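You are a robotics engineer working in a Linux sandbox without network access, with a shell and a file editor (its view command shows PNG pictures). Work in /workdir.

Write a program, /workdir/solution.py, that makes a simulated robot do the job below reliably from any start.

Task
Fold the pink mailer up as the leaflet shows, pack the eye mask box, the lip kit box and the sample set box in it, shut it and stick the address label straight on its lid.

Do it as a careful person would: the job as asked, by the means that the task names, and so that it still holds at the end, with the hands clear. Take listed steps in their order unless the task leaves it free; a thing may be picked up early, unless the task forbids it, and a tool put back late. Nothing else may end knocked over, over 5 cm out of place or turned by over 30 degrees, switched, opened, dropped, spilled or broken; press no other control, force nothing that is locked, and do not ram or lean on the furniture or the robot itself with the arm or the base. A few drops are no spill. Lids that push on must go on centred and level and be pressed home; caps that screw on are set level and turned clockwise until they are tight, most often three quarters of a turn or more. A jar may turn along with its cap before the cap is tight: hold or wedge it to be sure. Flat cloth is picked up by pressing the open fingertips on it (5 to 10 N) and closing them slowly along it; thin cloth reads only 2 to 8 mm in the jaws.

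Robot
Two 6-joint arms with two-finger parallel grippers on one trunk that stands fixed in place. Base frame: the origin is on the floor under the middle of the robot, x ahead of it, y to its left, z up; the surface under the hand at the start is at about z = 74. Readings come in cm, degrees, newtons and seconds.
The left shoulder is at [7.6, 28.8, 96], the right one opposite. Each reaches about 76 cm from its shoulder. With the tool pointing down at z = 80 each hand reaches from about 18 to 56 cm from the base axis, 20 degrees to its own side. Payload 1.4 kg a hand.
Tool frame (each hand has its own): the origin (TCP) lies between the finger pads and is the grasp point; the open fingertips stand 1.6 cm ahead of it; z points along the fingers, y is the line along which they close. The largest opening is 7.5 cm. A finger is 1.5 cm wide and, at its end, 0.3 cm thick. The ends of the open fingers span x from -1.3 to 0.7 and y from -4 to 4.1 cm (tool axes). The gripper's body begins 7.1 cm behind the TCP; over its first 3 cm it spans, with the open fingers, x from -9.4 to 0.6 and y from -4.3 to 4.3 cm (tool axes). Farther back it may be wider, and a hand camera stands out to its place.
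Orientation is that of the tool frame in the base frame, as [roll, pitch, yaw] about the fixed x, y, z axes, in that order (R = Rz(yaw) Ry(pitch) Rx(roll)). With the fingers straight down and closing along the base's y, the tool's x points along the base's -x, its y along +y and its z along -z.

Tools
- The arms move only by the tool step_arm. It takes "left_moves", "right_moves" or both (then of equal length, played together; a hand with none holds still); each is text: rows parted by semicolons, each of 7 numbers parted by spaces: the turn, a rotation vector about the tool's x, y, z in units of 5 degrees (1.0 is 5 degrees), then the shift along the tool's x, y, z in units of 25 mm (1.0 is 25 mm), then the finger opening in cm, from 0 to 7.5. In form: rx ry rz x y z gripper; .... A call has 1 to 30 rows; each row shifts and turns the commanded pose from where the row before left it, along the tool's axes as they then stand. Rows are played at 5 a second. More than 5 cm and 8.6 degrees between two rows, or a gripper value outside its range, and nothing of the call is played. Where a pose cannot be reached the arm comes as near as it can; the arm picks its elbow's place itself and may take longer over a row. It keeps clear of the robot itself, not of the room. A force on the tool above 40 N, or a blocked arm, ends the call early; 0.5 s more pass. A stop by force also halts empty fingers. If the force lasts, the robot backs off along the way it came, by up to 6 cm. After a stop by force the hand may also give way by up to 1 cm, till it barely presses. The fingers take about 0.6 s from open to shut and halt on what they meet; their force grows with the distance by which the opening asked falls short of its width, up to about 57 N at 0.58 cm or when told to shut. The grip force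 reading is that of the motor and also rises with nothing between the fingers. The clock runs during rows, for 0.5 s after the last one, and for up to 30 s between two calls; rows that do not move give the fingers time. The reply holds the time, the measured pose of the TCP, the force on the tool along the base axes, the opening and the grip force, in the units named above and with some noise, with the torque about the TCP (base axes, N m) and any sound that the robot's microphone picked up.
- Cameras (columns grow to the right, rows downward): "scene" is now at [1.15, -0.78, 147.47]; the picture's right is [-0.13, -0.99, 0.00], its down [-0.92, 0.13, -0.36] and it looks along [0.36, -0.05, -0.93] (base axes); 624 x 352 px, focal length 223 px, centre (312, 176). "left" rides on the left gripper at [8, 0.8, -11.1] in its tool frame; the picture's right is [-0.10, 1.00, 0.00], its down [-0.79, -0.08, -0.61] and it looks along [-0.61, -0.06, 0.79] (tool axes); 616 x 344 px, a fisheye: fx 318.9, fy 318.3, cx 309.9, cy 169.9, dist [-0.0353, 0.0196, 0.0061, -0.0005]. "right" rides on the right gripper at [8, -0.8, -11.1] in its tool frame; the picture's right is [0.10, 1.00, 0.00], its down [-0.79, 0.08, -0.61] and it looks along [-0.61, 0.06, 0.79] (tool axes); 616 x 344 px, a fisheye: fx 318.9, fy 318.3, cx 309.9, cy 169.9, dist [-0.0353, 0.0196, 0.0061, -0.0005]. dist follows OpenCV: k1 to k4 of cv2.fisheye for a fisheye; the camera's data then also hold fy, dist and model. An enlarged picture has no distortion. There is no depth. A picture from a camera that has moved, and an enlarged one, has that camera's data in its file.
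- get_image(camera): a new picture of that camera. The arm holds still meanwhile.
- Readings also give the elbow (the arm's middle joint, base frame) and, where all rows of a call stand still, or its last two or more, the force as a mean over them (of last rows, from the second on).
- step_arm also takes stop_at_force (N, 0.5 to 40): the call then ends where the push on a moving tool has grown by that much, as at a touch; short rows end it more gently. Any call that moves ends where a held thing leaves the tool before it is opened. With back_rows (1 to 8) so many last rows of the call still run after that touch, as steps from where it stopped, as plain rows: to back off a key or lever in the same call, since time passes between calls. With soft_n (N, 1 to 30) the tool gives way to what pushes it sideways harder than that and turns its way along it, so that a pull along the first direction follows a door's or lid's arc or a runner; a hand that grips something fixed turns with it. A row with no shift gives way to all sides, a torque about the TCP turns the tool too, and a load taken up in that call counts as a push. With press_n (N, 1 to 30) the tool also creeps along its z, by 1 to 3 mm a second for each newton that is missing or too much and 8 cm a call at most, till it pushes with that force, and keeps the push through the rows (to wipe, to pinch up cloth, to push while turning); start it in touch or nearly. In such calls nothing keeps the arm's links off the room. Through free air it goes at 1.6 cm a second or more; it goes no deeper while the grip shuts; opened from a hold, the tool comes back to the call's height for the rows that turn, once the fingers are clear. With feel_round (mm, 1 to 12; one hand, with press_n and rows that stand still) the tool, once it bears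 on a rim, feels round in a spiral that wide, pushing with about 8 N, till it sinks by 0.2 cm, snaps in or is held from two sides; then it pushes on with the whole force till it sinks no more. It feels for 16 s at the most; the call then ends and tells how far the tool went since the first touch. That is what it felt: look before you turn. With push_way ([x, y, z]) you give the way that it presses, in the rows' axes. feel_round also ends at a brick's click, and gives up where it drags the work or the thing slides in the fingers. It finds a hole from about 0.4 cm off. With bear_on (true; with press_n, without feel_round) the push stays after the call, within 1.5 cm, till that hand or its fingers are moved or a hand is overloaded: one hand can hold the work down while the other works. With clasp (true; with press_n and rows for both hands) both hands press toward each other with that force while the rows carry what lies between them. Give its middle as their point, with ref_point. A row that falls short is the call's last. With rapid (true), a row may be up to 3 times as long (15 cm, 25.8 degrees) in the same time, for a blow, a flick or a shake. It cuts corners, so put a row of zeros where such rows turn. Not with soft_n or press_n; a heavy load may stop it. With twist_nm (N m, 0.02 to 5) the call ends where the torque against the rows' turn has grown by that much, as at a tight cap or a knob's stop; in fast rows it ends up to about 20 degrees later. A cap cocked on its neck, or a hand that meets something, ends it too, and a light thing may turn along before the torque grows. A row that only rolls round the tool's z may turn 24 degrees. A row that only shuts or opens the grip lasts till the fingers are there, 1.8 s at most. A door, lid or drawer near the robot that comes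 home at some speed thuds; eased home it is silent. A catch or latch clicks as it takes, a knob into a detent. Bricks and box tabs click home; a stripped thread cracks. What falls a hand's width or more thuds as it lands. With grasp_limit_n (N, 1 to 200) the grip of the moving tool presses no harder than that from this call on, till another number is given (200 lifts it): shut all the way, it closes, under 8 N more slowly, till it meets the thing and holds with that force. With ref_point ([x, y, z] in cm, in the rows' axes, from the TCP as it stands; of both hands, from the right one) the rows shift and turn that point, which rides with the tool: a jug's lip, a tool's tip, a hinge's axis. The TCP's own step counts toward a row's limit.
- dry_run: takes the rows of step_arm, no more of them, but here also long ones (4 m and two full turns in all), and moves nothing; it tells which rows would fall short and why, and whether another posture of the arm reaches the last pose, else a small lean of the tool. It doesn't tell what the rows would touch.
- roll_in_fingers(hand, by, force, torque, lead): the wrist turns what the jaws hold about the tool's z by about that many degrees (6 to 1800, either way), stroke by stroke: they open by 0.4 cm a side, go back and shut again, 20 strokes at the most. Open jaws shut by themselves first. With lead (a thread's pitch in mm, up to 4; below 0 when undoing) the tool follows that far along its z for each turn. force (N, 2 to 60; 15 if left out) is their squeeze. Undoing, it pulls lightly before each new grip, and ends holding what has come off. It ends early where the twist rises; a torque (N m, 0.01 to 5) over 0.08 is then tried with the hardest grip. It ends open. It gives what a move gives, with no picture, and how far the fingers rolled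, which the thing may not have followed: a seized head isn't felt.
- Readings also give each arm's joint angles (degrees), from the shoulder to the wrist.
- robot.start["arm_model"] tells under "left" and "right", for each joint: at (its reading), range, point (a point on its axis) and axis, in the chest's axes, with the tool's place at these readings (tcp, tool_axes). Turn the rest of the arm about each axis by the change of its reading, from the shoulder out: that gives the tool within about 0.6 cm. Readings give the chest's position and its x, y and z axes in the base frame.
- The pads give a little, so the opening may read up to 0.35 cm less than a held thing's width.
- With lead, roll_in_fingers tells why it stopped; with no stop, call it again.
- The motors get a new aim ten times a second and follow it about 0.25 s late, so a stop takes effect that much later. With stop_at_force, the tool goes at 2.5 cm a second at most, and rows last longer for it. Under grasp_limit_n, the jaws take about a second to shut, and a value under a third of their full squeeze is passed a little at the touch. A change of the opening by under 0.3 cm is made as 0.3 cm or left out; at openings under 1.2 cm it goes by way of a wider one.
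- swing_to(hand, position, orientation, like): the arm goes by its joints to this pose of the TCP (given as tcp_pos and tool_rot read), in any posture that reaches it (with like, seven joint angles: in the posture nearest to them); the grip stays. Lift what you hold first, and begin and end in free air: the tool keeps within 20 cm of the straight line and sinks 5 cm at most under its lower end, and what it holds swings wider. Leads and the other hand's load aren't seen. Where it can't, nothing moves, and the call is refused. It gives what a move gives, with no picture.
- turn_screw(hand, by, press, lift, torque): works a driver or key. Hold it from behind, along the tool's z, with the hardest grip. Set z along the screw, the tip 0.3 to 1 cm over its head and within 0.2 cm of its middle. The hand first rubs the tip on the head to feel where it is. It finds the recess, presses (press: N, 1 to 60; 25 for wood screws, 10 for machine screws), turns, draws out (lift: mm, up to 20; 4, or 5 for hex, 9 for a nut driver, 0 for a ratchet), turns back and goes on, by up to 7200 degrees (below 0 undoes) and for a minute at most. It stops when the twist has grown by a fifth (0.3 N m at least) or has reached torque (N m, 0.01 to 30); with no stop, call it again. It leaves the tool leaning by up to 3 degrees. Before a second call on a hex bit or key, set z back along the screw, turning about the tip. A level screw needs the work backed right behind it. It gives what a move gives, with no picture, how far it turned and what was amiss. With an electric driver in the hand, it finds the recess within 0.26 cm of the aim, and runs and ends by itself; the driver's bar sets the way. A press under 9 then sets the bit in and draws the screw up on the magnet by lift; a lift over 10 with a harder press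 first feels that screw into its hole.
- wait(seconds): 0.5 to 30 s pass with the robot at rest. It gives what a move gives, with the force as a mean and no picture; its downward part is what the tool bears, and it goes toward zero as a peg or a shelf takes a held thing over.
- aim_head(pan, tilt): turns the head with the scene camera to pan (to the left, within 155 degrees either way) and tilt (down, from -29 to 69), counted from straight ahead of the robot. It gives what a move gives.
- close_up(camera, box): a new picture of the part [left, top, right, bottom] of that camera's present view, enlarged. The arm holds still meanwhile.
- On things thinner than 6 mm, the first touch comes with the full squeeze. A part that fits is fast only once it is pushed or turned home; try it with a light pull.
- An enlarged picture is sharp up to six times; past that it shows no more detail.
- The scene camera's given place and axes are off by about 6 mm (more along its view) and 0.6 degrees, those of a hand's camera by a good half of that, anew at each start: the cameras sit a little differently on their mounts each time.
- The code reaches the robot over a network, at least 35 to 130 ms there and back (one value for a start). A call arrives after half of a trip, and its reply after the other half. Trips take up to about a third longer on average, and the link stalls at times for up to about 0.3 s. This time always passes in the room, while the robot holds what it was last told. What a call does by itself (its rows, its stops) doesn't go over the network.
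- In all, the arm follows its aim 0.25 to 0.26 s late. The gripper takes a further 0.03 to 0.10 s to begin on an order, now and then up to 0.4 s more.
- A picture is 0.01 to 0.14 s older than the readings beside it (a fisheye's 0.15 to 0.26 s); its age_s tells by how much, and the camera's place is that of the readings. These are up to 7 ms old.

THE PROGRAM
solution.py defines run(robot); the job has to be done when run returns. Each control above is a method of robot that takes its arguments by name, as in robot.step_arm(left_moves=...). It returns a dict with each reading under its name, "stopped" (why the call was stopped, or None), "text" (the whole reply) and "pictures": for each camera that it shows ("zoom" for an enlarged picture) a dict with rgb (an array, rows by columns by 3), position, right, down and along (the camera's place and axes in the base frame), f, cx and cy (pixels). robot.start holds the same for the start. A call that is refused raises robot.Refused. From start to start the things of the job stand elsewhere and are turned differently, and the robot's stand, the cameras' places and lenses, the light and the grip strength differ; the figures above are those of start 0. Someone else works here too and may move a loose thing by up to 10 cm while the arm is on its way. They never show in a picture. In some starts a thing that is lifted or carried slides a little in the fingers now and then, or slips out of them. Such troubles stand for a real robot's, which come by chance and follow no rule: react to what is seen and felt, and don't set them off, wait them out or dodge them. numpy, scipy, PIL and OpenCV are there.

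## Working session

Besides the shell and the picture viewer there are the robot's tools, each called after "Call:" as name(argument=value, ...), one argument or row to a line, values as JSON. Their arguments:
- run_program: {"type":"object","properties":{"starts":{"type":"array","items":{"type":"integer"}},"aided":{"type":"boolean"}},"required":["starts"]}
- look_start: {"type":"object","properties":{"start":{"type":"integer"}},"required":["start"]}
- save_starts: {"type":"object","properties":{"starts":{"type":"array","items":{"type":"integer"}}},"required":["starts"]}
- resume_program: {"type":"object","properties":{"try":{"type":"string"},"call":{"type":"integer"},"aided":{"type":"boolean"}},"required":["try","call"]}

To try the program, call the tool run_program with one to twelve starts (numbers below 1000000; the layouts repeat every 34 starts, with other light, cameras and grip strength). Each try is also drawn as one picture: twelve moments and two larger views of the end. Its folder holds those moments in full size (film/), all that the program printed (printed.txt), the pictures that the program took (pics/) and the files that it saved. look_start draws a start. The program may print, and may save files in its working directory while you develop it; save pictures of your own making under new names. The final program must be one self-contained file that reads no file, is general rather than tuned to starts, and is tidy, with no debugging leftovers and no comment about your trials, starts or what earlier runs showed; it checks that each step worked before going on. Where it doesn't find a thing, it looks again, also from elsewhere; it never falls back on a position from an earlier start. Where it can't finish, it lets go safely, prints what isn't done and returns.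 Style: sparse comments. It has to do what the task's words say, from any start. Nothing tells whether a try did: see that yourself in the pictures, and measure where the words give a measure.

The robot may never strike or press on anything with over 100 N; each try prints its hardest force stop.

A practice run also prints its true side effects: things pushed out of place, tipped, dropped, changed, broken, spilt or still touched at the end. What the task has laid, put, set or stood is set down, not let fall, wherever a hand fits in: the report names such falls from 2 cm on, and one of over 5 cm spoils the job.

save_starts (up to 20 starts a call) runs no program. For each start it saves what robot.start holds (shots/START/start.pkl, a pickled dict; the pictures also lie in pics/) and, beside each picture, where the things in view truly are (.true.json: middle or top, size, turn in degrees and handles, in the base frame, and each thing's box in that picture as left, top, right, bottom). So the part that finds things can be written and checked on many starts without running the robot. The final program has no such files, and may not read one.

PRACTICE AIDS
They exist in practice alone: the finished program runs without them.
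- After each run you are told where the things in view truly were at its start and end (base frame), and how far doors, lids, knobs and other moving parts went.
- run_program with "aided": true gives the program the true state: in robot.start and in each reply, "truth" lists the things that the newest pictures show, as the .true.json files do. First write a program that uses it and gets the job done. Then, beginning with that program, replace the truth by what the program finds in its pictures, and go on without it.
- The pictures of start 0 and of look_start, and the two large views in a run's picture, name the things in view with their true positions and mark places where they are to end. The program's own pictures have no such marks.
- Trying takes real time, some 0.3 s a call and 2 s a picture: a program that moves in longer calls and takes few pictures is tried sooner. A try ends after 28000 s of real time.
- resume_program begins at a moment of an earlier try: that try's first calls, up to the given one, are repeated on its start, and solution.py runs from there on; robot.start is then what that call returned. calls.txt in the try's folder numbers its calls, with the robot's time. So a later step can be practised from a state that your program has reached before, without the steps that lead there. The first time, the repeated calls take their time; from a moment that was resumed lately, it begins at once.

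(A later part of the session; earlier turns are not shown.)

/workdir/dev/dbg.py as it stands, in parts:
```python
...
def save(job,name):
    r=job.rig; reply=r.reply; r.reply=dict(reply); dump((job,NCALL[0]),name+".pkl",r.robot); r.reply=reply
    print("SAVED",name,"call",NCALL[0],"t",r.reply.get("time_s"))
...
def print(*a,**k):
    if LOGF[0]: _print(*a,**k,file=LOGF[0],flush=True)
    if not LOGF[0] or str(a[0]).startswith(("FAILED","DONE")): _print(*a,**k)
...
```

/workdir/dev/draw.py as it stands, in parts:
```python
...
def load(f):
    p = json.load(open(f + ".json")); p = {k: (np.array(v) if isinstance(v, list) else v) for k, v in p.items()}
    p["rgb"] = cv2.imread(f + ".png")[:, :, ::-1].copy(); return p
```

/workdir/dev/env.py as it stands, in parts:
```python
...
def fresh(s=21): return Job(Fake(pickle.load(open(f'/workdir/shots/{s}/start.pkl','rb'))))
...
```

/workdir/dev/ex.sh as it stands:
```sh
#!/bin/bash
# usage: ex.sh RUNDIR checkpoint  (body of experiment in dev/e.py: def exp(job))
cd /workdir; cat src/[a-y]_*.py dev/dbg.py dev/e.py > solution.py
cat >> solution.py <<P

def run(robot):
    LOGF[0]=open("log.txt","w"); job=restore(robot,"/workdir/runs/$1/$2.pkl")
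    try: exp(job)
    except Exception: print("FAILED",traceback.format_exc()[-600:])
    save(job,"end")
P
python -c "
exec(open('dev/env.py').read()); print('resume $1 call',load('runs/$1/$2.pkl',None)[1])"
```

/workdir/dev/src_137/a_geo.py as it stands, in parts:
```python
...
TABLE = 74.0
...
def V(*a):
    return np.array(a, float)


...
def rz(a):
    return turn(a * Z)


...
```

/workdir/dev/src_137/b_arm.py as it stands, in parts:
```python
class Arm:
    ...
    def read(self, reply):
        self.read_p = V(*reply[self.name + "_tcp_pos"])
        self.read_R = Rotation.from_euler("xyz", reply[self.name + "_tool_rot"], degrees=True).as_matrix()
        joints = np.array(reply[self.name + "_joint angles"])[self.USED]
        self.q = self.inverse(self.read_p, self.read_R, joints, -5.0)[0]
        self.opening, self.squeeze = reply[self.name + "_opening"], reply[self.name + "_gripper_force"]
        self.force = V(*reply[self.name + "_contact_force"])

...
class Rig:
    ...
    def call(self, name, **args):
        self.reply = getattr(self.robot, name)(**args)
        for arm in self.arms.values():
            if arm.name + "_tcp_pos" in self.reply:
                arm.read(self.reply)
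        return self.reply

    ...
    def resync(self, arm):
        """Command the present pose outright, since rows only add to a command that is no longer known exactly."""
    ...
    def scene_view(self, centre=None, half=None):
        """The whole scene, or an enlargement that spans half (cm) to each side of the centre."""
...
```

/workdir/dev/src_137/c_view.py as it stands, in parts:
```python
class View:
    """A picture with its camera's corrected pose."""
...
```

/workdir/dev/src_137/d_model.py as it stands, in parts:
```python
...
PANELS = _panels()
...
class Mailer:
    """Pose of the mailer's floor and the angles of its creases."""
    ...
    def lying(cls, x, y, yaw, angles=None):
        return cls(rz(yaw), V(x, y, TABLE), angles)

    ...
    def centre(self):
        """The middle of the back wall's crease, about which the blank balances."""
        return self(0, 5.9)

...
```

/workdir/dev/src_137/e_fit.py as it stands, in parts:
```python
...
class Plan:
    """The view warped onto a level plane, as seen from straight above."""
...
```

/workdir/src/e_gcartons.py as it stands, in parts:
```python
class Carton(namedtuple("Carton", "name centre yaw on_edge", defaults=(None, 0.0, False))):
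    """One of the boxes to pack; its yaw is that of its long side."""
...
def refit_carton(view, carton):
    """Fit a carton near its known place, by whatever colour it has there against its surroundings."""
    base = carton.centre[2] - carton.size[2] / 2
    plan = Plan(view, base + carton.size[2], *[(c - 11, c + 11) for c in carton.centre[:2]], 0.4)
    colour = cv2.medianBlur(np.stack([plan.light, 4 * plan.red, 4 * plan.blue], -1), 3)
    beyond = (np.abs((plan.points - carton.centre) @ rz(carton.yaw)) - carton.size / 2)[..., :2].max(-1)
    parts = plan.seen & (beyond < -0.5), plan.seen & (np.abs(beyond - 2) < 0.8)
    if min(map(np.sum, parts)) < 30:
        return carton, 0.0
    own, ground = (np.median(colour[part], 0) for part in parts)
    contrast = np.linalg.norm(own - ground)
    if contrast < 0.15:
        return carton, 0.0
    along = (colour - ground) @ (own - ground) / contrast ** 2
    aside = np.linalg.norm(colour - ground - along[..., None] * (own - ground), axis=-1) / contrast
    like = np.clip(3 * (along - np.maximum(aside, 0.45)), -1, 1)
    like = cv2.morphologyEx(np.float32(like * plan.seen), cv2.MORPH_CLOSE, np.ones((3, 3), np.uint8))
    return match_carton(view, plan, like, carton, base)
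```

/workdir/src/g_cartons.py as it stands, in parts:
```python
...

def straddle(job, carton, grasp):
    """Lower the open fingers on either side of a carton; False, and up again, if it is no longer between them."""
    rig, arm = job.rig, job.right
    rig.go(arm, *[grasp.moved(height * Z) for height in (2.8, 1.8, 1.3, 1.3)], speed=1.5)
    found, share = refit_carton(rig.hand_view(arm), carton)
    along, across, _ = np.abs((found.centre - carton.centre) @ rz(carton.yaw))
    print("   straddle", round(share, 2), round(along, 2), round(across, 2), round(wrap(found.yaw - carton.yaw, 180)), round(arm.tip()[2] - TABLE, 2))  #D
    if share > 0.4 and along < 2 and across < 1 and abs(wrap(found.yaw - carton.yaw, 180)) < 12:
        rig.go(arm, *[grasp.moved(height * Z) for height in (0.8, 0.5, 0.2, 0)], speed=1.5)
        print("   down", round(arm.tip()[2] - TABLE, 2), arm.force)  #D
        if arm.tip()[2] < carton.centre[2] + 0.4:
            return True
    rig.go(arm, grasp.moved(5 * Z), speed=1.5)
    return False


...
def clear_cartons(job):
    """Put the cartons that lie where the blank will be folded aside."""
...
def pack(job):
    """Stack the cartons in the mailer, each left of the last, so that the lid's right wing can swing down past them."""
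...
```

Call:
run_program(
  starts=[239,206,210,221,225,234],
)

```text
start 239: the program ran to its end; ended at 198 s after 118 calls; force stops 0; side effects: none; picture: runs/142_start239/film.png
truly, at the start (base frame, cm): pink mailer middle [44.4, 11.6, 74.1], turned -94.0 degrees; eye mask box middle [35.6, -21.2, 74.8], turned -5.0 degrees; pink mailer inside top [44.8, 11.5, 74.3], turned -94.0 degrees; lip kit box middle [52.6, -33.5, 74.8], turned 164.0 degrees; sample set box middle [53.6, -12.2, 74.8], turned -136.0 degrees; address label middle [38.1, 45.4, 81.5], turned -112.0 degrees; pink mailer left front ear middle [36.4, 23.8, 74.1], turned to -0.0 degrees (shut 90.0, open 0.0); pink mailer front wall middle [35.4, 12.3, 74.1], turned to 0.0 degrees (shut 90.0, open 0.0); pink mailer left outer wall middle [45.4, 24.0, 74.1], turned to -0.0 degrees (shut 90.0, open 0.0); pink mailer left wall top middle [45.7, 27.5, 74.1], turned to 0.0 degrees (shut 90.0, open 0.0); pink mailer left inner wall middle [45.9, 30.9, 74.1], turned to 0.0 degrees (shut 90.0, open 0.0); pink mailer right front ear middle [34.7, 0.7, 74.1], turned to -0.0 degrees (shut 90.0, open 0.0); pink mailer left back ear middle [54.2, 22.5, 74.1], turned to 0.0 degrees (shut 90.0, open 0.0); pink mailer back wall middle [53.5, 10.9, 74.1], turned to -0.0 degrees (shut 90.0, open 0.0); pink mailer right outer wall middle [43.5, -0.9, 74.1], turned to -0.0 degrees (shut 90.0, open 0.0); label feeder middle [41.4, 44.0, 77.7], turned -112.0 degrees
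truly, at the end (base frame, cm): pink mailer middle [44.4, 11.6, 74.1], turned -94.0 degrees; eye mask box middle [54.8, -20.4, 74.8], turned 114.0 degrees; pink mailer inside top [44.8, 11.5, 74.3], turned -94.0 degrees; lip kit box middle [35.7, -37.9, 74.8], turned 116.0 degrees; sample set box middle [37.9, -25.3, 74.8], turned -90.0 degrees; address label middle [38.1, 45.4, 81.5], turned -112.0 degrees; pink mailer right inner wall middle [42.9, -7.8, 74.1], turned to 0.0 degrees (shut 90.0, open 0.0); pink mailer right wall top middle [43.2, -4.4, 74.1], turned to 0.0 degrees (shut 90.0, open 0.0); pink mailer right outer wall middle [43.5, -0.9, 74.1], turned to -0.0 degrees (shut 90.0, open 0.0); pink mailer right front ear middle [34.7, 0.7, 74.1], turned to -0.0 degrees (shut 90.0, open 0.0); pink mailer right back ear middle [52.4, -0.7, 74.1], turned to 0.0 degrees (shut 90.0, open 0.0); label feeder middle [41.4, 44.0, 77.7], turned -112.0 degrees; pink mailer right lid wing middle [61.6, -0.3, 74.1], turned to 0.0 degrees (shut 90.0, open 0.0); pink mailer left front ear middle [36.4, 23.8, 74.1], turned to -0.0 degrees (shut 90.0, open 0.0); pink mailer left inner wall middle [45.9, 30.9, 74.1], turned to 0.0 degrees (shut 90.0, open 0.0); pink mailer left wall top middle [45.7, 27.5, 74.1], turned to 0.0 degrees (shut 90.0, open 0.0)
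truly, parts that move: pink mailer left front ear turns from 90 (shut) to 0 (open) degrees: -0 at the start, -0 to -0 on the way, -0 at the end; pink mailer front wall turns from 90 (shut) to 0 (open) degrees: 0 at the start, 0 to 0 on the way, 0 at the end; pink mailer left outer wall turns from 90 (shut) to 0 (open) degrees: -0 at the start, -0 to -0 on the way, -0 at the end; pink mailer left wall top turns from 90 (shut) to 0 (open) degrees: 0 at the start, 0 to 0 on the way, 0 at the end; pink mailer left inner wall turns from 90 (shut) to 0 (open) degrees: 0 at the start, 0 to 0 on the way, 0 at the end; pink mailer right front ear turns from 90 (shut) to 0 (open) degrees: -0 at the start, -0 to -0 on the way, -0 at the end; pink mailer left back ear turns from 90 (shut) to 0 (open) degrees: 0 at the start, 0 to 0 on the way, 0 at the end; pink mailer back wall turns from 90 (shut) to 0 (open) degrees: -0 at the start, -0 to -0 on the way, -0 at the end
DONE

start 206: the program ran to its end; ended at 218 s after 130 calls; force stops 1, the hardest at 40 N; side effects: none; picture: runs/142_start206/film.png
truly, at the start (base frame, cm): pink mailer middle [37.9, -0.3, 74.1], turned -75.0 degrees; eye mask box middle [31.5, -22.7, 74.8], turned -128.0 degrees; pink mailer inside top [38.3, -0.2, 74.3], turned -75.0 degrees; lip kit box middle [46.1, -30.5, 74.8], turned -76.0 degrees; sample set box middle [66.7, -17.3, 74.8], turned 161.0 degrees; address label middle [47.1, 41.1, 81.5], turned -82.0 degrees; pink mailer left front ear middle [26.3, 8.7, 74.1], turned to -0.0 degrees (shut 90.0, open 0.0); pink mailer right front ear middle [32.2, -13.8, 74.1], turned to -0.0 degrees (shut 90.0, open 0.0); pink mailer left outer wall middle [34.7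, 11.8, 74.1], turned to -0.0 degrees (shut 90.0, open 0.0); pink mailer left wall top middle [33.8, 15.1, 74.1], turned to 0.0 degrees (shut 90.0, open 0.0); pink mailer front wall middle [29.2, -2.6, 74.1], turned to 0.0 degrees (shut 90.0, open 0.0); pink mailer left inner wall middle [33.0, 18.5, 74.1], turned to 0.0 degrees (shut 90.0, open 0.0); pink mailer right outer wall middle [41.1, -12.4, 74.1], turned to -0.0 degrees (shut 90.0, open 0.0); pink mailer right wall top middle [42.0, -15.8, 74.1], turned to 0.0 degrees (shut 90.0, open 0.0); pink mailer right inner wall middle [42.8, -19.1, 74.1], turned to 0.0 degrees (shut 90.0, open 0.0); pink mailer left back ear middle [43.6, 13.2, 74.1], turned to 0.0 degrees (shut 90.0, open 0.0)
truly, at the end (base frame, cm): pink mailer middle [37.9, -0.3, 74.1], turned -75.0 degrees; eye mask box middle [53.1, -27.2, 74.8], turned 89.0 degrees; pink mailer inside top [38.3, -0.2, 74.3], turned -75.0 degrees; lip kit box middle [44.0, -38.1, 74.8], turned 76.0 degrees; sample set box middle [34.1, -33.5, 74.8], turned 160.0 degrees; address label middle [47.1, 41.1, 81.5], turned -82.0 degrees; pink mailer right inner wall middle [42.8, -19.1, 74.1], turned to 0.0 degrees (shut 90.0, open 0.0); pink mailer right wall top middle [42.0, -15.8, 74.1], turned to 0.0 degrees (shut 90.0, open 0.0); pink mailer right front ear middle [32.2, -13.8, 74.1], turned to -0.0 degrees (shut 90.0, open 0.0); pink mailer right outer wall middle [41.1, -12.4, 74.1], turned to -0.0 degrees (shut 90.0, open 0.0); pink mailer right back ear middle [49.5, -9.3, 74.1], turned to 0.0 degrees (shut 90.0, open 0.0); pink mailer front wall middle [29.2, -2.6, 74.1], turned to 0.0 degrees (shut 90.0, open 0.0); label feeder middle [50.6, 41.6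, 77.7], turned -82.0 degrees; pink mailer right lid wing middle [58.0, -5.9, 74.1], turned to 0.0 degrees (shut 90.0, open 0.0); pink mailer left inner wall middle [33.0, 18.5, 74.1], turned to 0.0 degrees (shut 90.0, open 0.0); pink mailer back wall middle [46.7, 2.0, 74.1], turned to -0.0 degrees (shut 90.0, open 0.0)
truly, parts that move: pink mailer left front ear turns from 90 (shut) to 0 (open) degrees: -0 at the start, -0 to -0 on the way, -0 at the end; pink mailer right front ear turns from 90 (shut) to 0 (open) degrees: -0 at the start, -0 to -0 on the way, -0 at the end; pink mailer left outer wall turns from 90 (shut) to 0 (open) degrees: -0 at the start, -0 to -0 on the way, -0 at the end; pink mailer left wall top turns from 90 (shut) to 0 (open) degrees: 0 at the start, 0 to 0 on the way, 0 at the end; pink mailer front wall turns from 90 (shut) to 0 (open) degrees: 0 at the start, 0 to 0 on the way, 0 at the end; pink mailer left inner wall turns from 90 (shut) to 0 (open) degrees: 0 at the start, 0 to 0 on the way, 0 at the end; pink mailer right outer wall turns from 90 (shut) to 0 (open) degrees: -0 at the start, -0 to -0 on the way, -0 at the end; pink mailer right wall top turns from 90 (shut) to 0 (open) degrees: 0 at the start, 0 to 0 on the way, 0 at the end
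DONE

start 210: the program ran to its end; ended at 203 s after 127 calls; force stops 0; side effects: none; picture: runs/142_start210/film.png
truly, at the start (base frame, cm): pink mailer middle [23.9, 6.4, 74.1], turned -94.0 degrees; eye mask box middle [40.1, -33.2, 74.8], turned -136.0 degrees; pink mailer inside top [24.3, 6.4, 74.3], turned -94.0 degrees; lip kit box middle [24.3, -38.7, 74.8], turned -130.0 degrees; sample set box middle [33.4, -16.1, 74.8], turned 48.0 degrees; address label middle [30.5, 43.0, 81.5], turned -116.0 degrees; pink mailer back wall middle [32.9, 5.8, 74.1], turned to -0.0 degrees (shut 90.0, open 0.0); pink mailer front wall middle [14.9, 7.1, 74.1], turned to -0.0 degrees (shut 90.0, open 0.0); pink mailer right outer wall middle [23.0, -6.0, 74.1], turned to -0.0 degrees (shut 90.0, open 0.0); pink mailer right back ear middle [32.0, -5.8, 74.1], turned to 0.0 degrees (shut 90.0, open 0.0); pink mailer left outer wall middle [24.7, 18.9, 74.1], turned to -0.0 degrees (shut 90.0, open 0.0); pink mailer left back ear middle [33.6, 17.4, 74.1], turned to 0.0 degrees (shut 90.0, open 0.0); pink mailer right inner wall middle [22.5, -12.9, 74.1], turned to 0.0 degrees (shut 90.0, open 0.0); pink mailer lid middle [41.8, 5.2, 74.1], turned to -0.0 degrees (shut 90.0, open 0.0); pink mailer right lid wing middle [41.1, -5.3, 74.1], turned to 0.0 degrees (shut 90.0, open 0.0); pink mailer right wall top middle [22.8, -9.5, 74.1], turned to 0.0 degrees (shut 90.0, open 0.0)
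truly, at the end (base frame, cm): pink mailer middle [23.9, 6.4, 74.1], turned -94.0 degrees; eye mask box middle [47.8, -23.8, 74.8], turned 129.0 degrees; pink mailer inside top [24.3, 6.4, 74.3], turned -94.0 degrees; lip kit box middle [57.2, -42.2, 74.8], turned 146.0 degrees; sample set box middle [42.8, -32.5, 74.8], turned -84.0 degrees; address label middle [30.5, 43.0, 81.5], turned -116.0 degrees; label feeder middle [33.7, 41.5, 77.7], turned -116.0 degrees; pink mailer right lid wing middle [41.1, -5.3, 74.1], turned to 0.0 degrees (shut 90.0, open 0.0); pink mailer right inner wall middle [22.5, -12.9, 74.1], turned to 0.0 degrees (shut 90.0, open 0.0); pink mailer right back ear middle [32.0, -5.8, 74.1], turned to 0.0 degrees (shut 90.0, open 0.0); pink mailer right wall top middle [22.8, -9.5, 74.1], turned to 0.0 degrees (shut 90.0, open 0.0); pink mailer left inner wall middle [25.2, 25.8, 74.1], turned to 0.0 degrees (shut 90.0, open 0.0); pink mailer right outer wall middle [23.0, -6.0, 74.1], turned to -0.0 degrees (shut 90.0, open 0.0); pink mailer left wall top middle [25.0, 22.4, 74.1], turned to 0.0 degrees (shut 90.0, open 0.0); pink mailer left outer wall middle [24.7, 18.9, 74.1], turned to -0.0 degrees (shut 90.0, open 0.0); pink mailer left front ear middle [15.8, 18.6, 74.1], turned to -0.0 degrees (shut 90.0, open 0.0)
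truly, parts that move: pink mailer back wall turns from 90 (shut) to 0 (open) degrees: -0 at the start, -0 to -0 on the way, -0 at the end; pink mailer front wall turns from 90 (shut) to 0 (open) degrees: -0 at the start, -0 to -0 on the way, -0 at the end; pink mailer right outer wall turns from 90 (shut) to 0 (open) degrees: -0 at the start, -0 to -0 on the way, -0 at the end; pink mailer right back ear turns from 90 (shut) to 0 (open) degrees: 0 at the start, 0 to 0 on the way, 0 at the end; pink mailer left outer wall turns from 90 (shut) to 0 (open) degrees: -0 at the start, -0 to -0 on the way, -0 at the end; pink mailer left back ear turns from 90 (shut) to 0 (open) degrees: 0 at the start, 0 to 0 on the way, 0 at the end; pink mailer right inner wall turns from 90 (shut) to 0 (open) degrees: 0 at the start, 0 to 0 on the way, 0 at the end; pink mailer lid turns from 90 (shut) to 0 (open) degrees: -0 at the start, -0 to -0 on the way, -0 at the end
DONE

start 221: the program ran to its end; ended at 240 s after 135 calls; force stops 0; side effects: none; picture: runs/142_start221/film.png
truly, at the start (base frame, cm): pink mailer middle [41.2, 6.6, 74.1], turned -66.0 degrees; eye mask box middle [37.4, -18.9, 74.8], turned 92.0 degrees; pink mailer inside top [41.6, 6.7, 74.3], turned -66.0 degrees; lip kit box middle [61.9, -13.1, 74.8], turned -64.0 degrees; sample set box middle [59.2, -24.2, 74.8], turned 10.0 degrees; address label middle [39.7, 45.8, 81.5], turned -56.0 degrees; pink mailer right front ear middle [37.7, -7.6, 74.1], turned to -0.0 degrees (shut 90.0, open 0.0); pink mailer left front ear middle [28.4, 13.6, 74.1], turned to -0.0 degrees (shut 90.0, open 0.0); pink mailer left outer wall middle [36.2, 18.0, 74.1], turned to -0.0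 degrees (shut 90.0, open 0.0); pink mailer left wall top middle [34.8, 21.2, 74.1], turned to 0.0 degrees (shut 90.0, open 0.0); pink mailer left inner wall middle [33.4, 24.4, 74.1], turned to 0.0 degrees (shut 90.0, open 0.0); pink mailer front wall middle [33.0, 3.0, 74.1], turned to 0.0 degrees (shut 90.0, open 0.0); pink mailer right outer wall middle [46.2, -4.9, 74.1], turned to -0.0 degrees (shut 90.0, open 0.0); pink mailer right wall top middle [47.6, -8.1, 74.1], turned to 0.0 degrees (shut 90.0, open 0.0); pink mailer left back ear middle [44.7, 20.8, 74.1], turned to 0.0 degrees (shut 90.0, open 0.0); pink mailer right inner wall middle [49.0, -11.2, 74.1], turned to 0.0 degrees (shut 90.0, open 0.0)
truly, at the end (base frame, cm): pink mailer middle [41.2, 6.6, 74.1], turned -66.0 degrees; eye mask box middle [36.5, -38.6, 74.8], turned 108.0 degrees; pink mailer inside top [41.6, 6.7, 74.3], turned -66.0 degrees; lip kit box middle [49.6, -37.9, 74.8], turned -4.0 degrees; sample set box middle [40.3, -23.0, 74.8], turned 70.0 degrees; address label middle [39.7, 45.8, 81.5], turned -56.0 degrees; pink mailer right inner wall middle [49.0, -11.2, 74.1], turned to 0.0 degrees (shut 90.0, open 0.0); pink mailer right front ear middle [37.7, -7.6, 74.1], turned to -0.0 degrees (shut 90.0, open 0.0); pink mailer right wall top middle [47.6, -8.1, 74.1], turned to 0.0 degrees (shut 90.0, open 0.0); pink mailer right outer wall middle [46.2, -4.9, 74.1], turned to -0.0 degrees (shut 90.0, open 0.0); pink mailer right back ear middle [54.1, -0.5, 74.1], turned to 0.0 degrees (shut 90.0, open 0.0); pink mailer front wall middle [33.0, 3.0, 74.1], turned to 0.0 degrees (shut 90.0, open 0.0); label feeder middle [42.7, 47.8, 77.7], turned -56.0 degrees; pink mailer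 left inner wall middle [33.4, 24.4, 74.1], turned to 0.0 degrees (shut 90.0, open 0.0); pink mailer back wall middle [49.5, 10.2, 74.1], turned to -0.0 degrees (shut 90.0, open 0.0); pink mailer right lid wing middle [62.0, 4.2, 74.1], turned to 0.0 degrees (shut 90.0, open 0.0)
truly, parts that move: pink mailer right front ear turns from 90 (shut) to 0 (open) degrees: -0 at the start, -0 to -0 on the way, -0 at the end; pink mailer left front ear turns from 90 (shut) to 0 (open) degrees: -0 at the start, -0 to -0 on the way, -0 at the end; pink mailer left outer wall turns from 90 (shut) to 0 (open) degrees: -0 at the start, -0 to -0 on the way, -0 at the end; pink mailer left wall top turns from 90 (shut) to 0 (open) degrees: 0 at the start, 0 to 0 on the way, 0 at the end; pink mailer left inner wall turns from 90 (shut) to 0 (open) degrees: 0 at the start, 0 to 0 on the way, 0 at the end; pink mailer front wall turns from 90 (shut) to 0 (open) degrees: 0 at the start, 0 to 0 on the way, 0 at the end; pink mailer right outer wall turns from 90 (shut) to 0 (open) degrees: -0 at the start, -0 to -0 on the way, -0 at the end; pink mailer right wall top turns from 90 (shut) to 0 (open) degrees: 0 at the start, 0 to 0 on the way, 0 at the end
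DONE

start 225: the program ran to its end; ended at 220 s after 129 calls; force stops 0; side effects: none; picture: runs/142_start225/film.png
truly, at the start (base frame, cm): pink mailer middle [40.5, -7.6, 74.1], turned -91.0 degrees; eye mask box middle [44.8, -42.8, 74.8], turned -47.0 degrees; pink mailer inside top [40.9, -7.6, 74.3], turned -91.0 degrees; lip kit box middle [52.1, -28.2, 74.8], turned -44.0 degrees; sample set box middle [62.6, -27.4, 74.8], turned -10.0 degrees; address label middle [47.4, 30.6, 81.5], turned -76.0 degrees; pink mailer left front ear middle [31.9, 4.2, 74.1], turned to -0.0 degrees (shut 90.0, open 0.0); pink mailer right inner wall middle [40.0, -27.0, 74.1], turned to 0.0 degrees (shut 90.0, open 0.0); pink mailer right wall top middle [40.1, -23.6, 74.1], turned to 0.0 degrees (shut 90.0, open 0.0); pink mailer right front ear middle [31.3, -19.0, 74.1], turned to -0.0 degrees (shut 90.0, open 0.0); pink mailer right outer wall middle [40.2, -20.1, 74.1], turned to -0.0 degrees (shut 90.0, open 0.0); pink mailer left outer wall middle [40.8, 4.9, 74.1], turned to -0.0 degrees (shut 90.0, open 0.0); pink mailer left wall top middle [40.9, 8.4, 74.1], turned to 0.0 degrees (shut 90.0, open 0.0); pink mailer front wall middle [31.5, -7.4, 74.1], turned to -0.0 degrees (shut 90.0, open 0.0); pink mailer left inner wall middle [41.0, 11.8, 74.1], turned to 0.0 degrees (shut 90.0, open 0.0); pink mailer right back ear middle [49.1, -19.5, 74.1], turned to 0.0 degrees (shut 90.0, open 0.0)
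truly, at the end (base frame, cm): pink mailer middle [40.5, -7.6, 74.1], turned -91.0 degrees; eye mask box middle [54.2, -30.2, 74.8], turned -60.0 degrees; pink mailer inside top [40.9, -7.6, 74.3], turned -91.0 degrees; lip kit box middle [45.3, -35.7, 74.8], turned -158.0 degrees; sample set box middle [53.5, -43.8, 74.8], turned -37.0 degrees; address label middle [47.4, 30.6, 81.5], turned -76.0 degrees; pink mailer right inner wall middle [40.0, -27.0, 74.1], turned to 0.0 degrees (shut 90.0, open 0.0); pink mailer right wall top middle [40.1, -23.6, 74.1], turned to 0.0 degrees (shut 90.0, open 0.0); pink mailer right back ear middle [49.1, -19.5, 74.1], turned to 0.0 degrees (shut 90.0, open 0.0); pink mailer right lid wing middle [58.2, -18.6, 74.1], turned to 0.0 degrees (shut 90.0, open 0.0); pink mailer right outer wall middle [40.2, -20.1, 74.1], turned to -0.0 degrees (shut 90.0, open 0.0); pink mailer right front ear middle [31.3, -19.0, 74.1], turned to -0.0 degrees (shut 90.0, open 0.0); pink mailer back wall middle [49.6, -7.8, 74.1], turned to -0.0 degrees (shut 90.0, open 0.0); pink mailer lid middle [58.4, -8.1, 74.1], turned to -0.0 degrees (shut 90.0, open 0.0); label feeder middle [50.9, 31.5, 77.7], turned -76.0 degrees; pink mailer tuck flap middle [67.0, -8.3, 74.1], turned to -0.0 degrees (shut 90.0, open 0.0)
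truly, parts that move: pink mailer left front ear turns from 90 (shut) to 0 (open) degrees: -0 at the start, -0 to -0 on the way, -0 at the end; pink mailer right inner wall turns from 90 (shut) to 0 (open) degrees: 0 at the start, 0 to 0 on the way, 0 at the end; pink mailer right wall top turns from 90 (shut) to 0 (open) degrees: 0 at the start, 0 to 0 on the way, 0 at the end; pink mailer right front ear turns from 90 (shut) to 0 (open) degrees: -0 at the start, -0 to -0 on the way, -0 at the end; pink mailer right outer wall turns from 90 (shut) to 0 (open) degrees: -0 at the start, -0 to -0 on the way, -0 at the end; pink mailer left outer wall turns from 90 (shut) to 0 (open) degrees: -0 at the start, -0 to -0 on the way, -0 at the end; pink mailer left wall top turns from 90 (shut) to 0 (open) degrees: 0 at the start, 0 to 0 on the way, 0 at the end; pink mailer front wall turns from 90 (shut) to 0 (open) degrees: -0 at the start, -0 to -0 on the way, -0 at the end
DONE

start 234: the program ran to its end; ended at 202 s after 120 calls; force stops 0; side effects: none; picture: runs/142_start234/film.png
truly, at the start (base frame, cm): pink mailer middle [39.9, 2.8, 74.1], turned -101.0 degrees; eye mask box middle [63.2, -18.2, 74.8], turned 13.0 degrees; pink mailer inside top [40.3, 2.7, 74.3], turned -101.0 degrees; lip kit box middle [62.4, -37.7, 74.8], turned 35.0 degrees; sample set box middle [52.5, -30.5, 74.8], turned -93.0 degrees; address label middle [48.7, 35.8, 81.5], turned -64.0 degrees; label feeder middle [51.9, 37.4, 77.7], turned -64.0 degrees; pink mailer left inner wall middle [43.7, 21.8, 74.1], turned to 0.0 degrees (shut 90.0, open 0.0); pink mailer left wall top middle [43.0, 18.4, 74.1], turned to 0.0 degrees (shut 90.0, open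 0.0); mailer leaflet middle [71.8, 39.7, 87.3], turned -89.0 degrees; pink mailer left front ear middle [33.4, 15.9, 74.1], turned to -0.0 degrees (shut 90.0, open 0.0); pink mailer left outer wall middle [42.3, 15.0, 74.1], turned to -0.0 degrees (shut 90.0, open 0.0); pink mailer right inner wall middle [36.1, -16.3, 74.1], turned to 0.0 degrees (shut 90.0, open 0.0)
truly, at the end (base frame, cm): pink mailer middle [39.9, 2.8, 74.1], turned -101.0 degrees; eye mask box middle [57.1, -22.9, 74.8], turned -50.0 degrees; pink mailer inside top [40.3, 2.7, 74.3], turned -101.0 degrees; lip kit box middle [39.8, -36.0, 74.8], turned 24.0 degrees; sample set box middle [43.9, -26.4, 74.8], turned 149.0 degrees; address label middle [48.7, 35.8, 81.5], turned -64.0 degrees; pink mailer right inner wall middle [36.1, -16.3, 74.1], turned to 0.0 degrees (shut 90.0, open 0.0); pink mailer right wall top middle [36.8, -12.9, 74.1], turned to 0.0 degrees (shut 90.0, open 0.0); pink mailer right back ear middle [46.4, -10.4, 74.1], turned to 0.0 degrees (shut 90.0, open 0.0); pink mailer right outer wall middle [37.4, -9.5, 74.1], turned to -0.0 degrees (shut 90.0, open 0.0); pink mailer right lid wing middle [55.5, -11.1, 74.1], turned to 0.0 degrees (shut 90.0, open 0.0); pink mailer right front ear middle [28.9, -6.9, 74.1], turned to -0.0 degrees (shut 90.0, open 0.0); pink mailer back wall middle [48.8, 1.0, 74.1], turned to -0.0 degrees (shut 90.0, open 0.0); pink mailer lid middle [57.5, -0.7, 74.1], turned to -0.0 degrees (shut 90.0, open 0.0); pink mailer front wall middle [31.0, 4.5, 74.1], turned to 0.0 degrees (shut 90.0, open 0.0); pink mailer tuck flap middle [65.8, -2.4, 74.1], turned to -0.0 degrees (shut 90.0, open 0.0)
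truly, parts that move: pink mailer left inner wall turns from 90 (shut) to 0 (open) degrees: 0 at the start, 0 to 0 on the way, 0 at the end; pink mailer left wall top turns from 90 (shut) to 0 (open) degrees: 0 at the start, 0 to 0 on the way, 0 at the end; pink mailer left front ear turns from 90 (shut) to 0 (open) degrees: -0 at the start, -0 to -0 on the way, -0 at the end; pink mailer left outer wall turns from 90 (shut) to 0 (open) degrees: -0 at the start, -0 to -0 on the way, -0 at the end; pink mailer right inner wall turns from 90 (shut) to 0 (open) degrees: 0 at the start, 0 to 0 on the way, 0 at the end; pink mailer right front ear turns from 90 (shut) to 0 (open) degrees: -0 at the start, -0 to -0 on the way, -0 at the end; pink mailer right outer wall turns from 90 (shut) to 0 (open) degrees: -0 at the start, -0 to -0 on the way, -0 at the end; pink mailer front wall turns from 90 (shut) to 0 (open) degrees: 0 at the start, 0 to 0 on the way, 0 at the end
DONE
```

```bash
cd /workdir && cp dev/final_137.py solution.py; for d in runs/142_*; do echo $d; grep -h 'straddle\|down\|TRIAL\|FAILED' $d/log.txt | sed 's/   straddle/|/; s/   down/d/; s/TRIAL//; s/ box//; s/\[.* \([-0-9.]\+\) *\]/F\1/' | tr -d '\n' | tr '|' '\n'; echo; done
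```

```text
runs/142_start206

 0.99 0.05 0.02 0 1.73d 0.36 F0.2
 0.99 0.24 0.0 0 1.52d 0.29 F3.
 0.98 0.15 0.14 -1 2.0d 0.69 F0.7
 1.0 0.2 0.17 1 1.84d 0.39 F2.1 eye mask True
 0.99 0.16 0.14 1 1.68d 0.31 F4.8 lip kit True
 1.0 0.1 0.04 0 1.69d 0.44 F2.8 sample set True
 1.0 0.23 0.06 0 1.54d 0.36 F2.7 eye mask True
 1.0 0.08 0.02 0 1.42d 0.61 F1. lip kit True
 1.0 0.04 0.1 0 1.52d 0.46 F2.7 sample set True
runs/142_start210

 1.0 0.16 0.02 0 1.55d 0.57 F8.1
 1.0 0.15 0.09 0 1.65d 0.45 F2.4
 1.0 0.21 0.07 2 1.56d 0.39 F0.8
 1.0 0.26 0.13 1 1.58d 0.54 F5.4 eye mask True
 1.0 0.09 0.19 1 1.63d 0.43 F0.8 lip kit True
 0.68 1.29 1.4 -53 2.02 sample set False
 0.98 0.2 0.02 -1 1.61d 0.33 F1.3 eye mask True
 1.0 0.21 0.18 0 1.61d 0.45 F3.1 lip kit True
 1.0 0.08 0.02 -1 1.62d 0.45 F2.2 sample set True
runs/142_start221

 1.0 0.11 0.2 0 1.94d 0.49 F1.8
 1.0 0.08 0.19 -2 1.55d 0.28 F2.5
 1.0 0.04 0.17 1 1.82d 0.44 F5.5
 1.0 0.14 0.16 0 1.73d 0.34 F1.1 eye mask True
 0.99 0.1 0.06 1 1.45d 0.29 F3.6 lip kit True
 1.0 0.02 0.05 0 1.58d 0.26 F2.3 sample set True
 1.0 0.19 0.02 0 1.87d 0.34 F2.9 eye mask True
 1.0 0.0 0.04 0 1.61d 0.26 F2.1 lip kit True
 0.99 0.06 0.03 0 1.67d 0.3 F0.9 sample set True
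runs/142_start225

 1.0 0.07 0.07 0 1.76d 0.58 F3.9
 1.0 0.08 0.01 -1 1.85d 0.4 F0.7
 1.0 0.06 0.14 0 2.06d 0.68 F0.5
 1.0 0.04 0.1 0 1.46d 0.65 F5.9 eye mask True
 1.0 0.03 0.01 1 1.73d 0.56 F2. lip kit True
 1.0 0.16 0.01 0 1.85d 0.65 F2.7 sample set True
 1.0 0.07 0.18 -1 1.87d 0.46 F1.2 eye mask True
 0.99 0.1 0.08 1 1.61d 0.51 F4.5 lip kit True
 0.99 0.07 0.01 -2 1.86d 0.56 F2.8 sample set True
runs/142_start234

 0.98 0.02 0.04 -1 1.94d 0.71 F0.4
 0.98 0.02 0.08 2 1.93d 0.52 F1.6
 0.98 0.1 0.04 0 1.86d 0.49 F0.5
 0.99 0.22 0.06 0 1.64d 0.41 F3.7 eye mask True lip kit False
 1.0 0.01 0.05 -2 1.85d 0.45 F1. sample set True
 1.0 0.02 0.06 -1 1.98d 0.62 F-0.1 eye mask True
 0.99 0.23 0.0 1 1.69d 0.38 F2.6 lip kit True
 1.0 0.0 0.12 1 1.81d 0.53 F0.1 sample set True
runs/142_start239

 1.0 0.17 0.04 -1 1.61d 0.47 F3.5
 1.0 0.01 0.01 -1 1.93d 0.64 F0.7
 1.0 0.22 0.08 0 1.62d 0.6 F3.7 eye mask True
 1.0 0.1 0.05 -1 1.94d 0.72 F2. lip kit True
 1.0 0.03 0.03 -1 1.67d 0.68 F3.6 sample set True
 1.0 0.13 0.16 0 1.64d 0.57 F3.6 eye mask True
 1.0 0.19 0.02 1 1.48d 0.46 F6.9 lip kit True
 1.0 0.22 0.04 1 1.67d 0.64 F4. sample set True
```

```bash
cd /workdir && grep -B4 -A2 'NOTE' runs/142_start206/log.txt | cut -c1-220 | head -24; grep -B4 -A6 'straddle 0.68' runs/142_start210/log.txt | cut -c1-150; grep -B3 'lip kit box False' runs/142_start234/log.txt | cut -c1-150; python - <<'P'
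import glob,re
from PIL import Image, ImageDraw
log=open('runs/142_start210/log.txt').read()
k=len(re.findall(r'^   (?:carton|straddle) ',log.split('straddle 0.68')[0],re.M))
n=len(re.findall(r'^   (?:carton|straddle) ',log,re.M))
fs=sorted(glob.glob('runs/142_start210/pics/*_right.png'))[-n:][k-1:k+1]
o=Image.new('RGB',(1232,344))
for i,f in enumerate(fs): o.paste(Image.open(f),(616*i,0))
o.save('m1.png'); print(fs)
P
```

```text
   straddle 0.98 0.15 0.14 -1 2.0
   down 0.69 [0.3 0.1 0.7]
   held 4.52 4.6 12.0
   held 4.52 4.6 11.6
   NOTE 54 stopped in row 2 (right hand): the force on the tool passed its limit at 40 N (the readings are from after the stop); the commanded pose is now the measured one
   held 4.52 4.6 12.1
SAVED clear_cartons call 57 t 94.1
TRIAL lip kit box True
   find sample set box 0.99
   carton [ 42.21 -45.11  74.85] 180 [ 44.6  -45.17  74.85] -6 0.9
   carton [ 44.6  -45.17  74.85] -6 [ 44.49 -45.02  74.85] -4 0.92
   straddle 0.68 1.29 1.4 -53 2.02
TRIAL sample set box False
   find eye mask box 1.0
   carton [ 37.03 -19.02  74.8 ] 86 [ 36.85 -19.24  74.8 ] 88 1.0
   straddle 0.98 0.2 0.02 -1 1.61
   down 0.33 [ 0.  -0.1  1.3]
   held 5.12 5.2 12.5
TRIAL eye mask box True
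   find lip kit box 0.98
   carton [ 35.66 -37.78  74.85] 0 [ 35.66 -37.78  74.85] 0 0.0
TRIAL lip kit box False
['runs/142_start210/pics/108_right.png', 'runs/142_start210/pics/110_right.png']
```

View /workdir/m1.png

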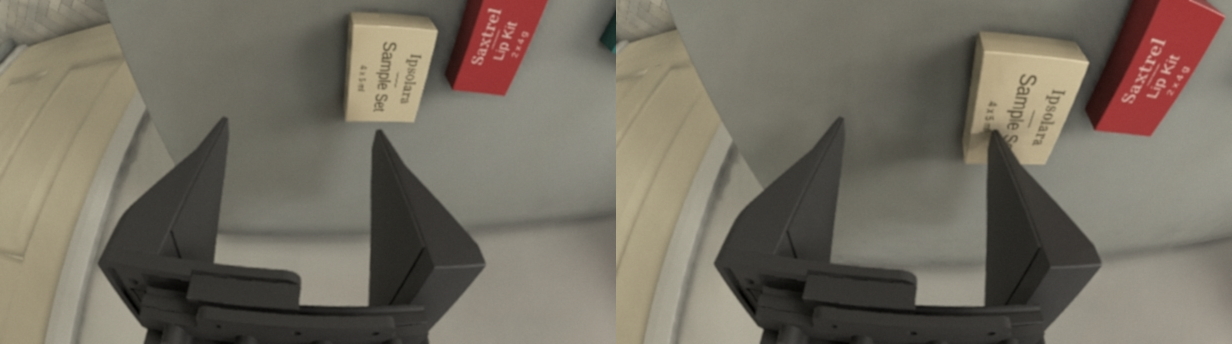

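```bash
cd /workdir && cat dev/env.py | cut -c1-220 | head -20; grep -n -A22 '^class View' src/c_view.py | cut -d- -f2-; cat runs/142_start210/pics/108_right.json | tr -d ' \n' | cut -c1-500; echo; sed -n '52,56p' runs/142_start206/calls.txt
```

```text
import glob
for f in sorted(glob.glob('/workdir/src/[a-y]_*.py')): exec(compile(open(f).read(),f,'exec'))
exec(open('/workdir/dev/dbg.py').read())
def fresh(s=21): return Job(Fake(pickle.load(open(f'/workdir/shots/{s}/start.pkl','rb'))))
def picfile(run,n):
    calls=[int(l.split()[0]) for l in open(f'/workdir/runs/{run}/calls.txt') if l.split()[-1] in('get_image','close_up')]
    fs=[f for f in sorted(glob.glob(f'/workdir/runs/{run}/pics/*.png')) if '/000_' not in f]
    return dict(zip(calls[::-1],fs[::-1]))[n]
def pic(run,n):
    f=picfile(run,n); d=json.load(open(f[:-4]+'.json')); d['rgb']=cv2.imread(f)[:,:,::-1].copy(); return d
1:class View:
    """A picture with its camera's corrected pose."""

    def __init__(self, pic, rig, arm=None):
        self.pic, self.rig, self.arm = pic, rig, arm
        self.rgb = cv2.GaussianBlur(pic["rgb"].astype(np.float32), (0, 0), 0.8) + 6
        self.light = np.log(self.rgb[..., 1])
        self.red = np.log(self.rgb[..., 0]) - self.light
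        self.blue = np.log(self.rgb[..., 2]) - self.light
        self.size = V(*self.rgb.shape[1::-1])
        self.given = V(*pic["position"]), np.array([pic["right"], pic["down"], pic["along"]], float)
        self.arms = np.vstack([other.outline() for other in rig.arms.values() if other is not arm])
        if arm:
            self.q, self.opening = arm.q, arm.opening
            self.mount = (self.given[0] - arm.read_p) @ arm.read_R, self.given[1] @ arm.read_R
        self.place()

    def pose(self, error):
        if not self.arm:
            eye, axes = self.given
            return eye + error[:3] @ axes, turn(error[3:]).T @ axes
        p, R = self.arm.true_pose(self.q, error)
        return p + R @ (self.mount[0] + error[12:15]), self.mount[1] @ turn(error[15:]).T @ R.T
{"position":[33.23,-45.09,90.12],"right":[0.0174,0.9996,-0.0214],"down":[0.5606,0.008,0.828],"along":[0.8279,-0.0265,-0.5603],"f":318.9,"cx":309.9,"cy":169.9,"fy":318.3,"dist":[-0.0353,0.0196,0.0061,-0.0005],"model":"fisheye","age_s":0.216}

52 84.2 s step_arm
53 89.2 s step_arm
54 90.4 s step_arm
55 91.4 s step_arm
56 92.4 s step_arm
```

```bash
cd /workdir && cat > /tmp/h.py <<'P'
exec(open('dev/env.py').read())
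import sys
job=fresh(); out=[]
for run in sorted(glob.glob('runs/142_*')):
    lines=[l for l in open(run+'/log.txt') if l.startswith(('   carton','   straddle'))]
    fs=sorted(glob.glob(run+'/pics/*_right.png'))[-len(lines):]
    row=[]
    for l,f in zip(lines,fs):
        if l.startswith('   straddle'): continue
        x=[float(t) for t in re.findall(r'-?\d+\.?\d*',l)]
        carton=Carton("sample set box",V(*x[4:7]),x[7])
        d=json.load(open(f[:-4]+'.json')); d['rgb']=cv2.imread(f)[:,:,::-1].copy()
        view=View(d,job.rig); view.arms=view.arms[:1]*0
        plan = Plan(view, TABLE+1.7, *[(c - 11, c + 11) for c in carton.centre[:2]], 0.4)
        colour = cv2.medianBlur(np.stack([plan.light, 4 * plan.red, 4 * plan.blue], -1), 3)
        beyond = (np.abs((plan.points - carton.centre) @ rz(carton.yaw)) - carton.size / 2)[..., :2].max(-1)
        parts = plan.seen & (beyond < -0.5), plan.seen & (np.abs(beyond - 2) < 0.8)
        own, ground = (np.median(colour[part], 0) for part in parts)
        c=own-ground
        if np.hypot(*c[1:])<1.2: row.append(f"{f[-13:-10]}:({c[0]:.2f},{c[1]:.2f},{c[2]:.2f})")
    sys.stdout.write(run[5:]+' '+' '.join(row)+'\n')
P
python /tmp/h.py
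```

```text
142_start206 059:(0.16,0.09,-0.22) 106:(0.21,0.21,-0.41) 148:(0.14,0.16,-0.39)
142_start210 061:(0.29,0.26,-0.49) 106:(-0.33,-0.01,-0.04) 108:(-0.24,-0.03,0.01) 143:(0.30,0.24,-0.46)
142_start221 034:(0.27,0.24,-0.43) 047:(-0.03,-0.01,-0.00) 113:(0.28,0.24,-0.40) 154:(0.16,0.23,-0.42)
142_start225 060:(0.21,0.27,-0.44) 105:(0.31,0.25,-0.37) 147:(0.35,0.26,-0.36)
142_start234 046:(0.16,0.26,-0.45) 089:(0.07,-0.00,0.01) 094:(0.34,0.27,-0.44) 136:(0.33,0.28,-0.46)
142_start239 046:(0.18,0.24,-0.39) 091:(0.29,0.22,-0.36) 135:(0.20,0.24,-0.44)
```

```bash
cd /workdir && python - <<'P'
def sub(p,old,new):
    s=open(p).read(); assert s.count(old)==1,(p,old,s.count(old)); open(p,'w').write(s.replace(old,new))
sub('src/e_gcartons.py','''    if contrast < 0.15:
''','''    shadow = ground[0] - own[0] > 0.85 * contrast
    if contrast < 0.15 or shadow:
''')
P
cat > dev/e.py <<'P'
def exp(job):
    rig = job.rig
    rig.call("wait", seconds=0.5)
    for arm in (job.left, job.right):
        rig.resync(arm)
        arm.goal = arm.pose
    rig.scene_view()
    angles = dict(job.m.angles)
    for name in angles:
        angles[name] = 0 if name.startswith(("lid", "wing", "tuck")) else 90
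    job.m = Mailer.lying(38.6, 4.0, -92, angles)
    job.cartons["sample set box"] = Carton("sample set box", V(41.9, -38.3, 74.85))
    pack(job)
P
python - <<'P'
exec(open('/workdir/dev/env.py').read())
import sys; j=load('/workdir/runs/142_start239/clear_cartons.pkl',None)[0]; sys.stdout.write(str(j.m.angles)+'\n'+str(list(Mailer.PANELS) if hasattr(Mailer,'PANELS') else list(PANELS))+'\n')
P
```

```text
{'front': 0.0, 'back': 0.0, 'lid': 0.0, 'tuck': 0.0, 'outerR': 0.0, 'topR': 0.0, 'innerR': 0.0, 'earFR': 0.0, 'earBR': 0.0, 'wingR': 0.0, 'outerL': 0.0, 'topL': 0.0, 'innerL': 0.0, 'earFL': 0.0, 'earBL': 0.0, 'wingL': 0.0}
['floor', 'front', 'back', 'lid', 'tuck', 'outerR', 'topR', 'innerR', 'earFR', 'earBR', 'wingR', 'outerL', 'topL', 'innerL', 'earFL', 'earBL', 'wingL']
```

```bash
cd /workdir && dev/ex.sh 142_start239 clear_cartons
```

```text
resume 142_start239 call 46
```

Call:
resume_program(
  try="139_start239",
  call=203,
)

```text
start 239: the program ran to its end; ended at 451 s after 2 calls; force stops 0; side effects: none; picture: runs/143_start239/film.png
truly, at the start (base frame, cm): pink mailer middle [44.4, 11.6, 74.1], turned -94.0 degrees; eye mask box middle [35.6, -21.2, 74.8], turned -5.0 degrees; pink mailer inside top [44.8, 11.5, 74.3], turned -94.0 degrees; lip kit box middle [52.6, -33.5, 74.8], turned 164.0 degrees; sample set box middle [53.6, -12.2, 74.8], turned -136.0 degrees; address label middle [38.1, 45.4, 81.5], turned -112.0 degrees; pink mailer left front ear middle [36.4, 23.8, 74.1], turned to -0.0 degrees (shut 90.0, open 0.0); pink mailer front wall middle [35.4, 12.3, 74.1], turned to 0.0 degrees (shut 90.0, open 0.0); pink mailer left outer wall middle [45.4, 24.0, 74.1], turned to -0.0 degrees (shut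 90.0, open 0.0); pink mailer left wall top middle [45.7, 27.5, 74.1], turned to 0.0 degrees (shut 90.0, open 0.0); pink mailer left inner wall middle [45.9, 30.9, 74.1], turned to 0.0 degrees (shut 90.0, open 0.0); pink mailer right front ear middle [34.7, 0.7, 74.1], turned to -0.0 degrees (shut 90.0, open 0.0); pink mailer left back ear middle [54.2, 22.5, 74.1], turned to 0.0 degrees (shut 90.0, open 0.0); pink mailer back wall middle [53.5, 10.9, 74.1], turned to -0.0 degrees (shut 90.0, open 0.0); pink mailer right outer wall middle [43.5, -0.9, 74.1], turned to -0.0 degrees (shut 90.0, open 0.0); label feeder middle [41.4, 44.0, 77.7], turned -112.0 degrees
truly, at the end (base frame, cm): pink mailer middle [38.6, 4.0, 74.1], turned -92.0 degrees; eye mask box middle [35.3, -28.7, 76.6], turned -12.0 degrees; pink mailer inside top [39.0, 3.9, 74.3], turned -92.0 degrees; lip kit box middle [52.6, -33.5, 74.8], turned 164.0 degrees; sample set box middle [41.9, -38.3, 74.8], turned 180.0 degrees; address label middle [38.1, 45.4, 81.5], turned -112.0 degrees; label feeder middle [41.4, 44.0, 77.7], turned -112.0 degrees; pink mailer left lid wing middle [45.2, 14.3, 86.3], turned to -1.2 degrees (shut 90.0, open 0.0); pink mailer left wall top middle [38.8, 13.0, 80.5], turned to 81.6 degrees (shut 90.0, open 0.0); pink mailer left outer wall middle [38.9, 13.3, 77.3], turned to 89.6 degrees (shut 90.0, open 0.0); pink mailer left inner wall middle [38.8, 12.6, 77.5], turned to 97.7 degrees (shut 90.0, open 0.0); pink mailer left back ear middle [42.2, 12.9, 77.2], turned to 89.6 degrees (shut 90.0, open 0.0); mailer leaflet middle [62.6, 51.8, 87.3], turned -88.0 degrees; pink mailer right lid wing middle [44.6, -6.8, 86.3], turned to -1.3 degrees (shut 90.0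, open 0.0); pink mailer tuck flap middle [45.1, 3.8, 94.7], turned to 0.0 degrees (shut 90.0, open 0.0)
truly, parts that move: pink mailer left front ear turns from 90 (shut) to 0 (open) degrees: -0 at the start, -0 to -0 on the way, -0 at the end; pink mailer front wall turns from 90 (shut) to 0 (open) degrees: 0 at the start, 0 to 89.3 on the way, 89.3 at the end; pink mailer left outer wall turns from 90 (shut) to 0 (open) degrees: -0 at the start, -0 to 89.6 on the way, 89.6 at the end; pink mailer left wall top turns from 90 (shut) to 0 (open) degrees: 0 at the start, 0 to 81.6 on the way, 81.6 at the end; pink mailer left inner wall turns from 90 (shut) to 0 (open) degrees: 0 at the start, 0 to 97.7 on the way, 97.7 at the end; pink mailer right front ear turns from 90 (shut) to 0 (open) degrees: -0 at the start, -0 to -0 on the way, -0 at the end; pink mailer left back ear turns from 90 (shut) to 0 (open) degrees: 0 at the start, 0 to 89.6 on the way, 89.6 at the end; pink mailer back wall turns from 90 (shut) to 0 (open) degrees: -0 at the start, -0 to 89 on the way, 89 at the end
FAILED Traceback (most recent call last):
  File "solution.py", line 2671, in run
    try: exp(job)
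         ~~~^^^^^
  File "solution.py", line 2660, in exp
    arm.goal = arm.pose
    ^^^^^^^^
AttributeError: property 'goal' of 'Arm' object has no setter
```

```bash
cd /workdir && cp dev/final_137.py solution.py; cut -c1-170 runs/143_start239/log.txt
```

```text
FAILED Traceback (most recent call last):
  File "solution.py", line 2671, in run
    try: exp(job)
         ~~~^^^^^
  File "solution.py", line 2660, in exp
    arm.goal = arm.pose
    ^^^^^^^^
AttributeError: property 'goal' of 'Arm' object has no setter

SAVED end call 48 t 451.1
```

```bash
cd /workdir && sed -i '/arm.goal = arm.pose/d' dev/e.py && dev/ex.sh 142_start239 clear_cartons
```

```text
resume 142_start239 call 46
```

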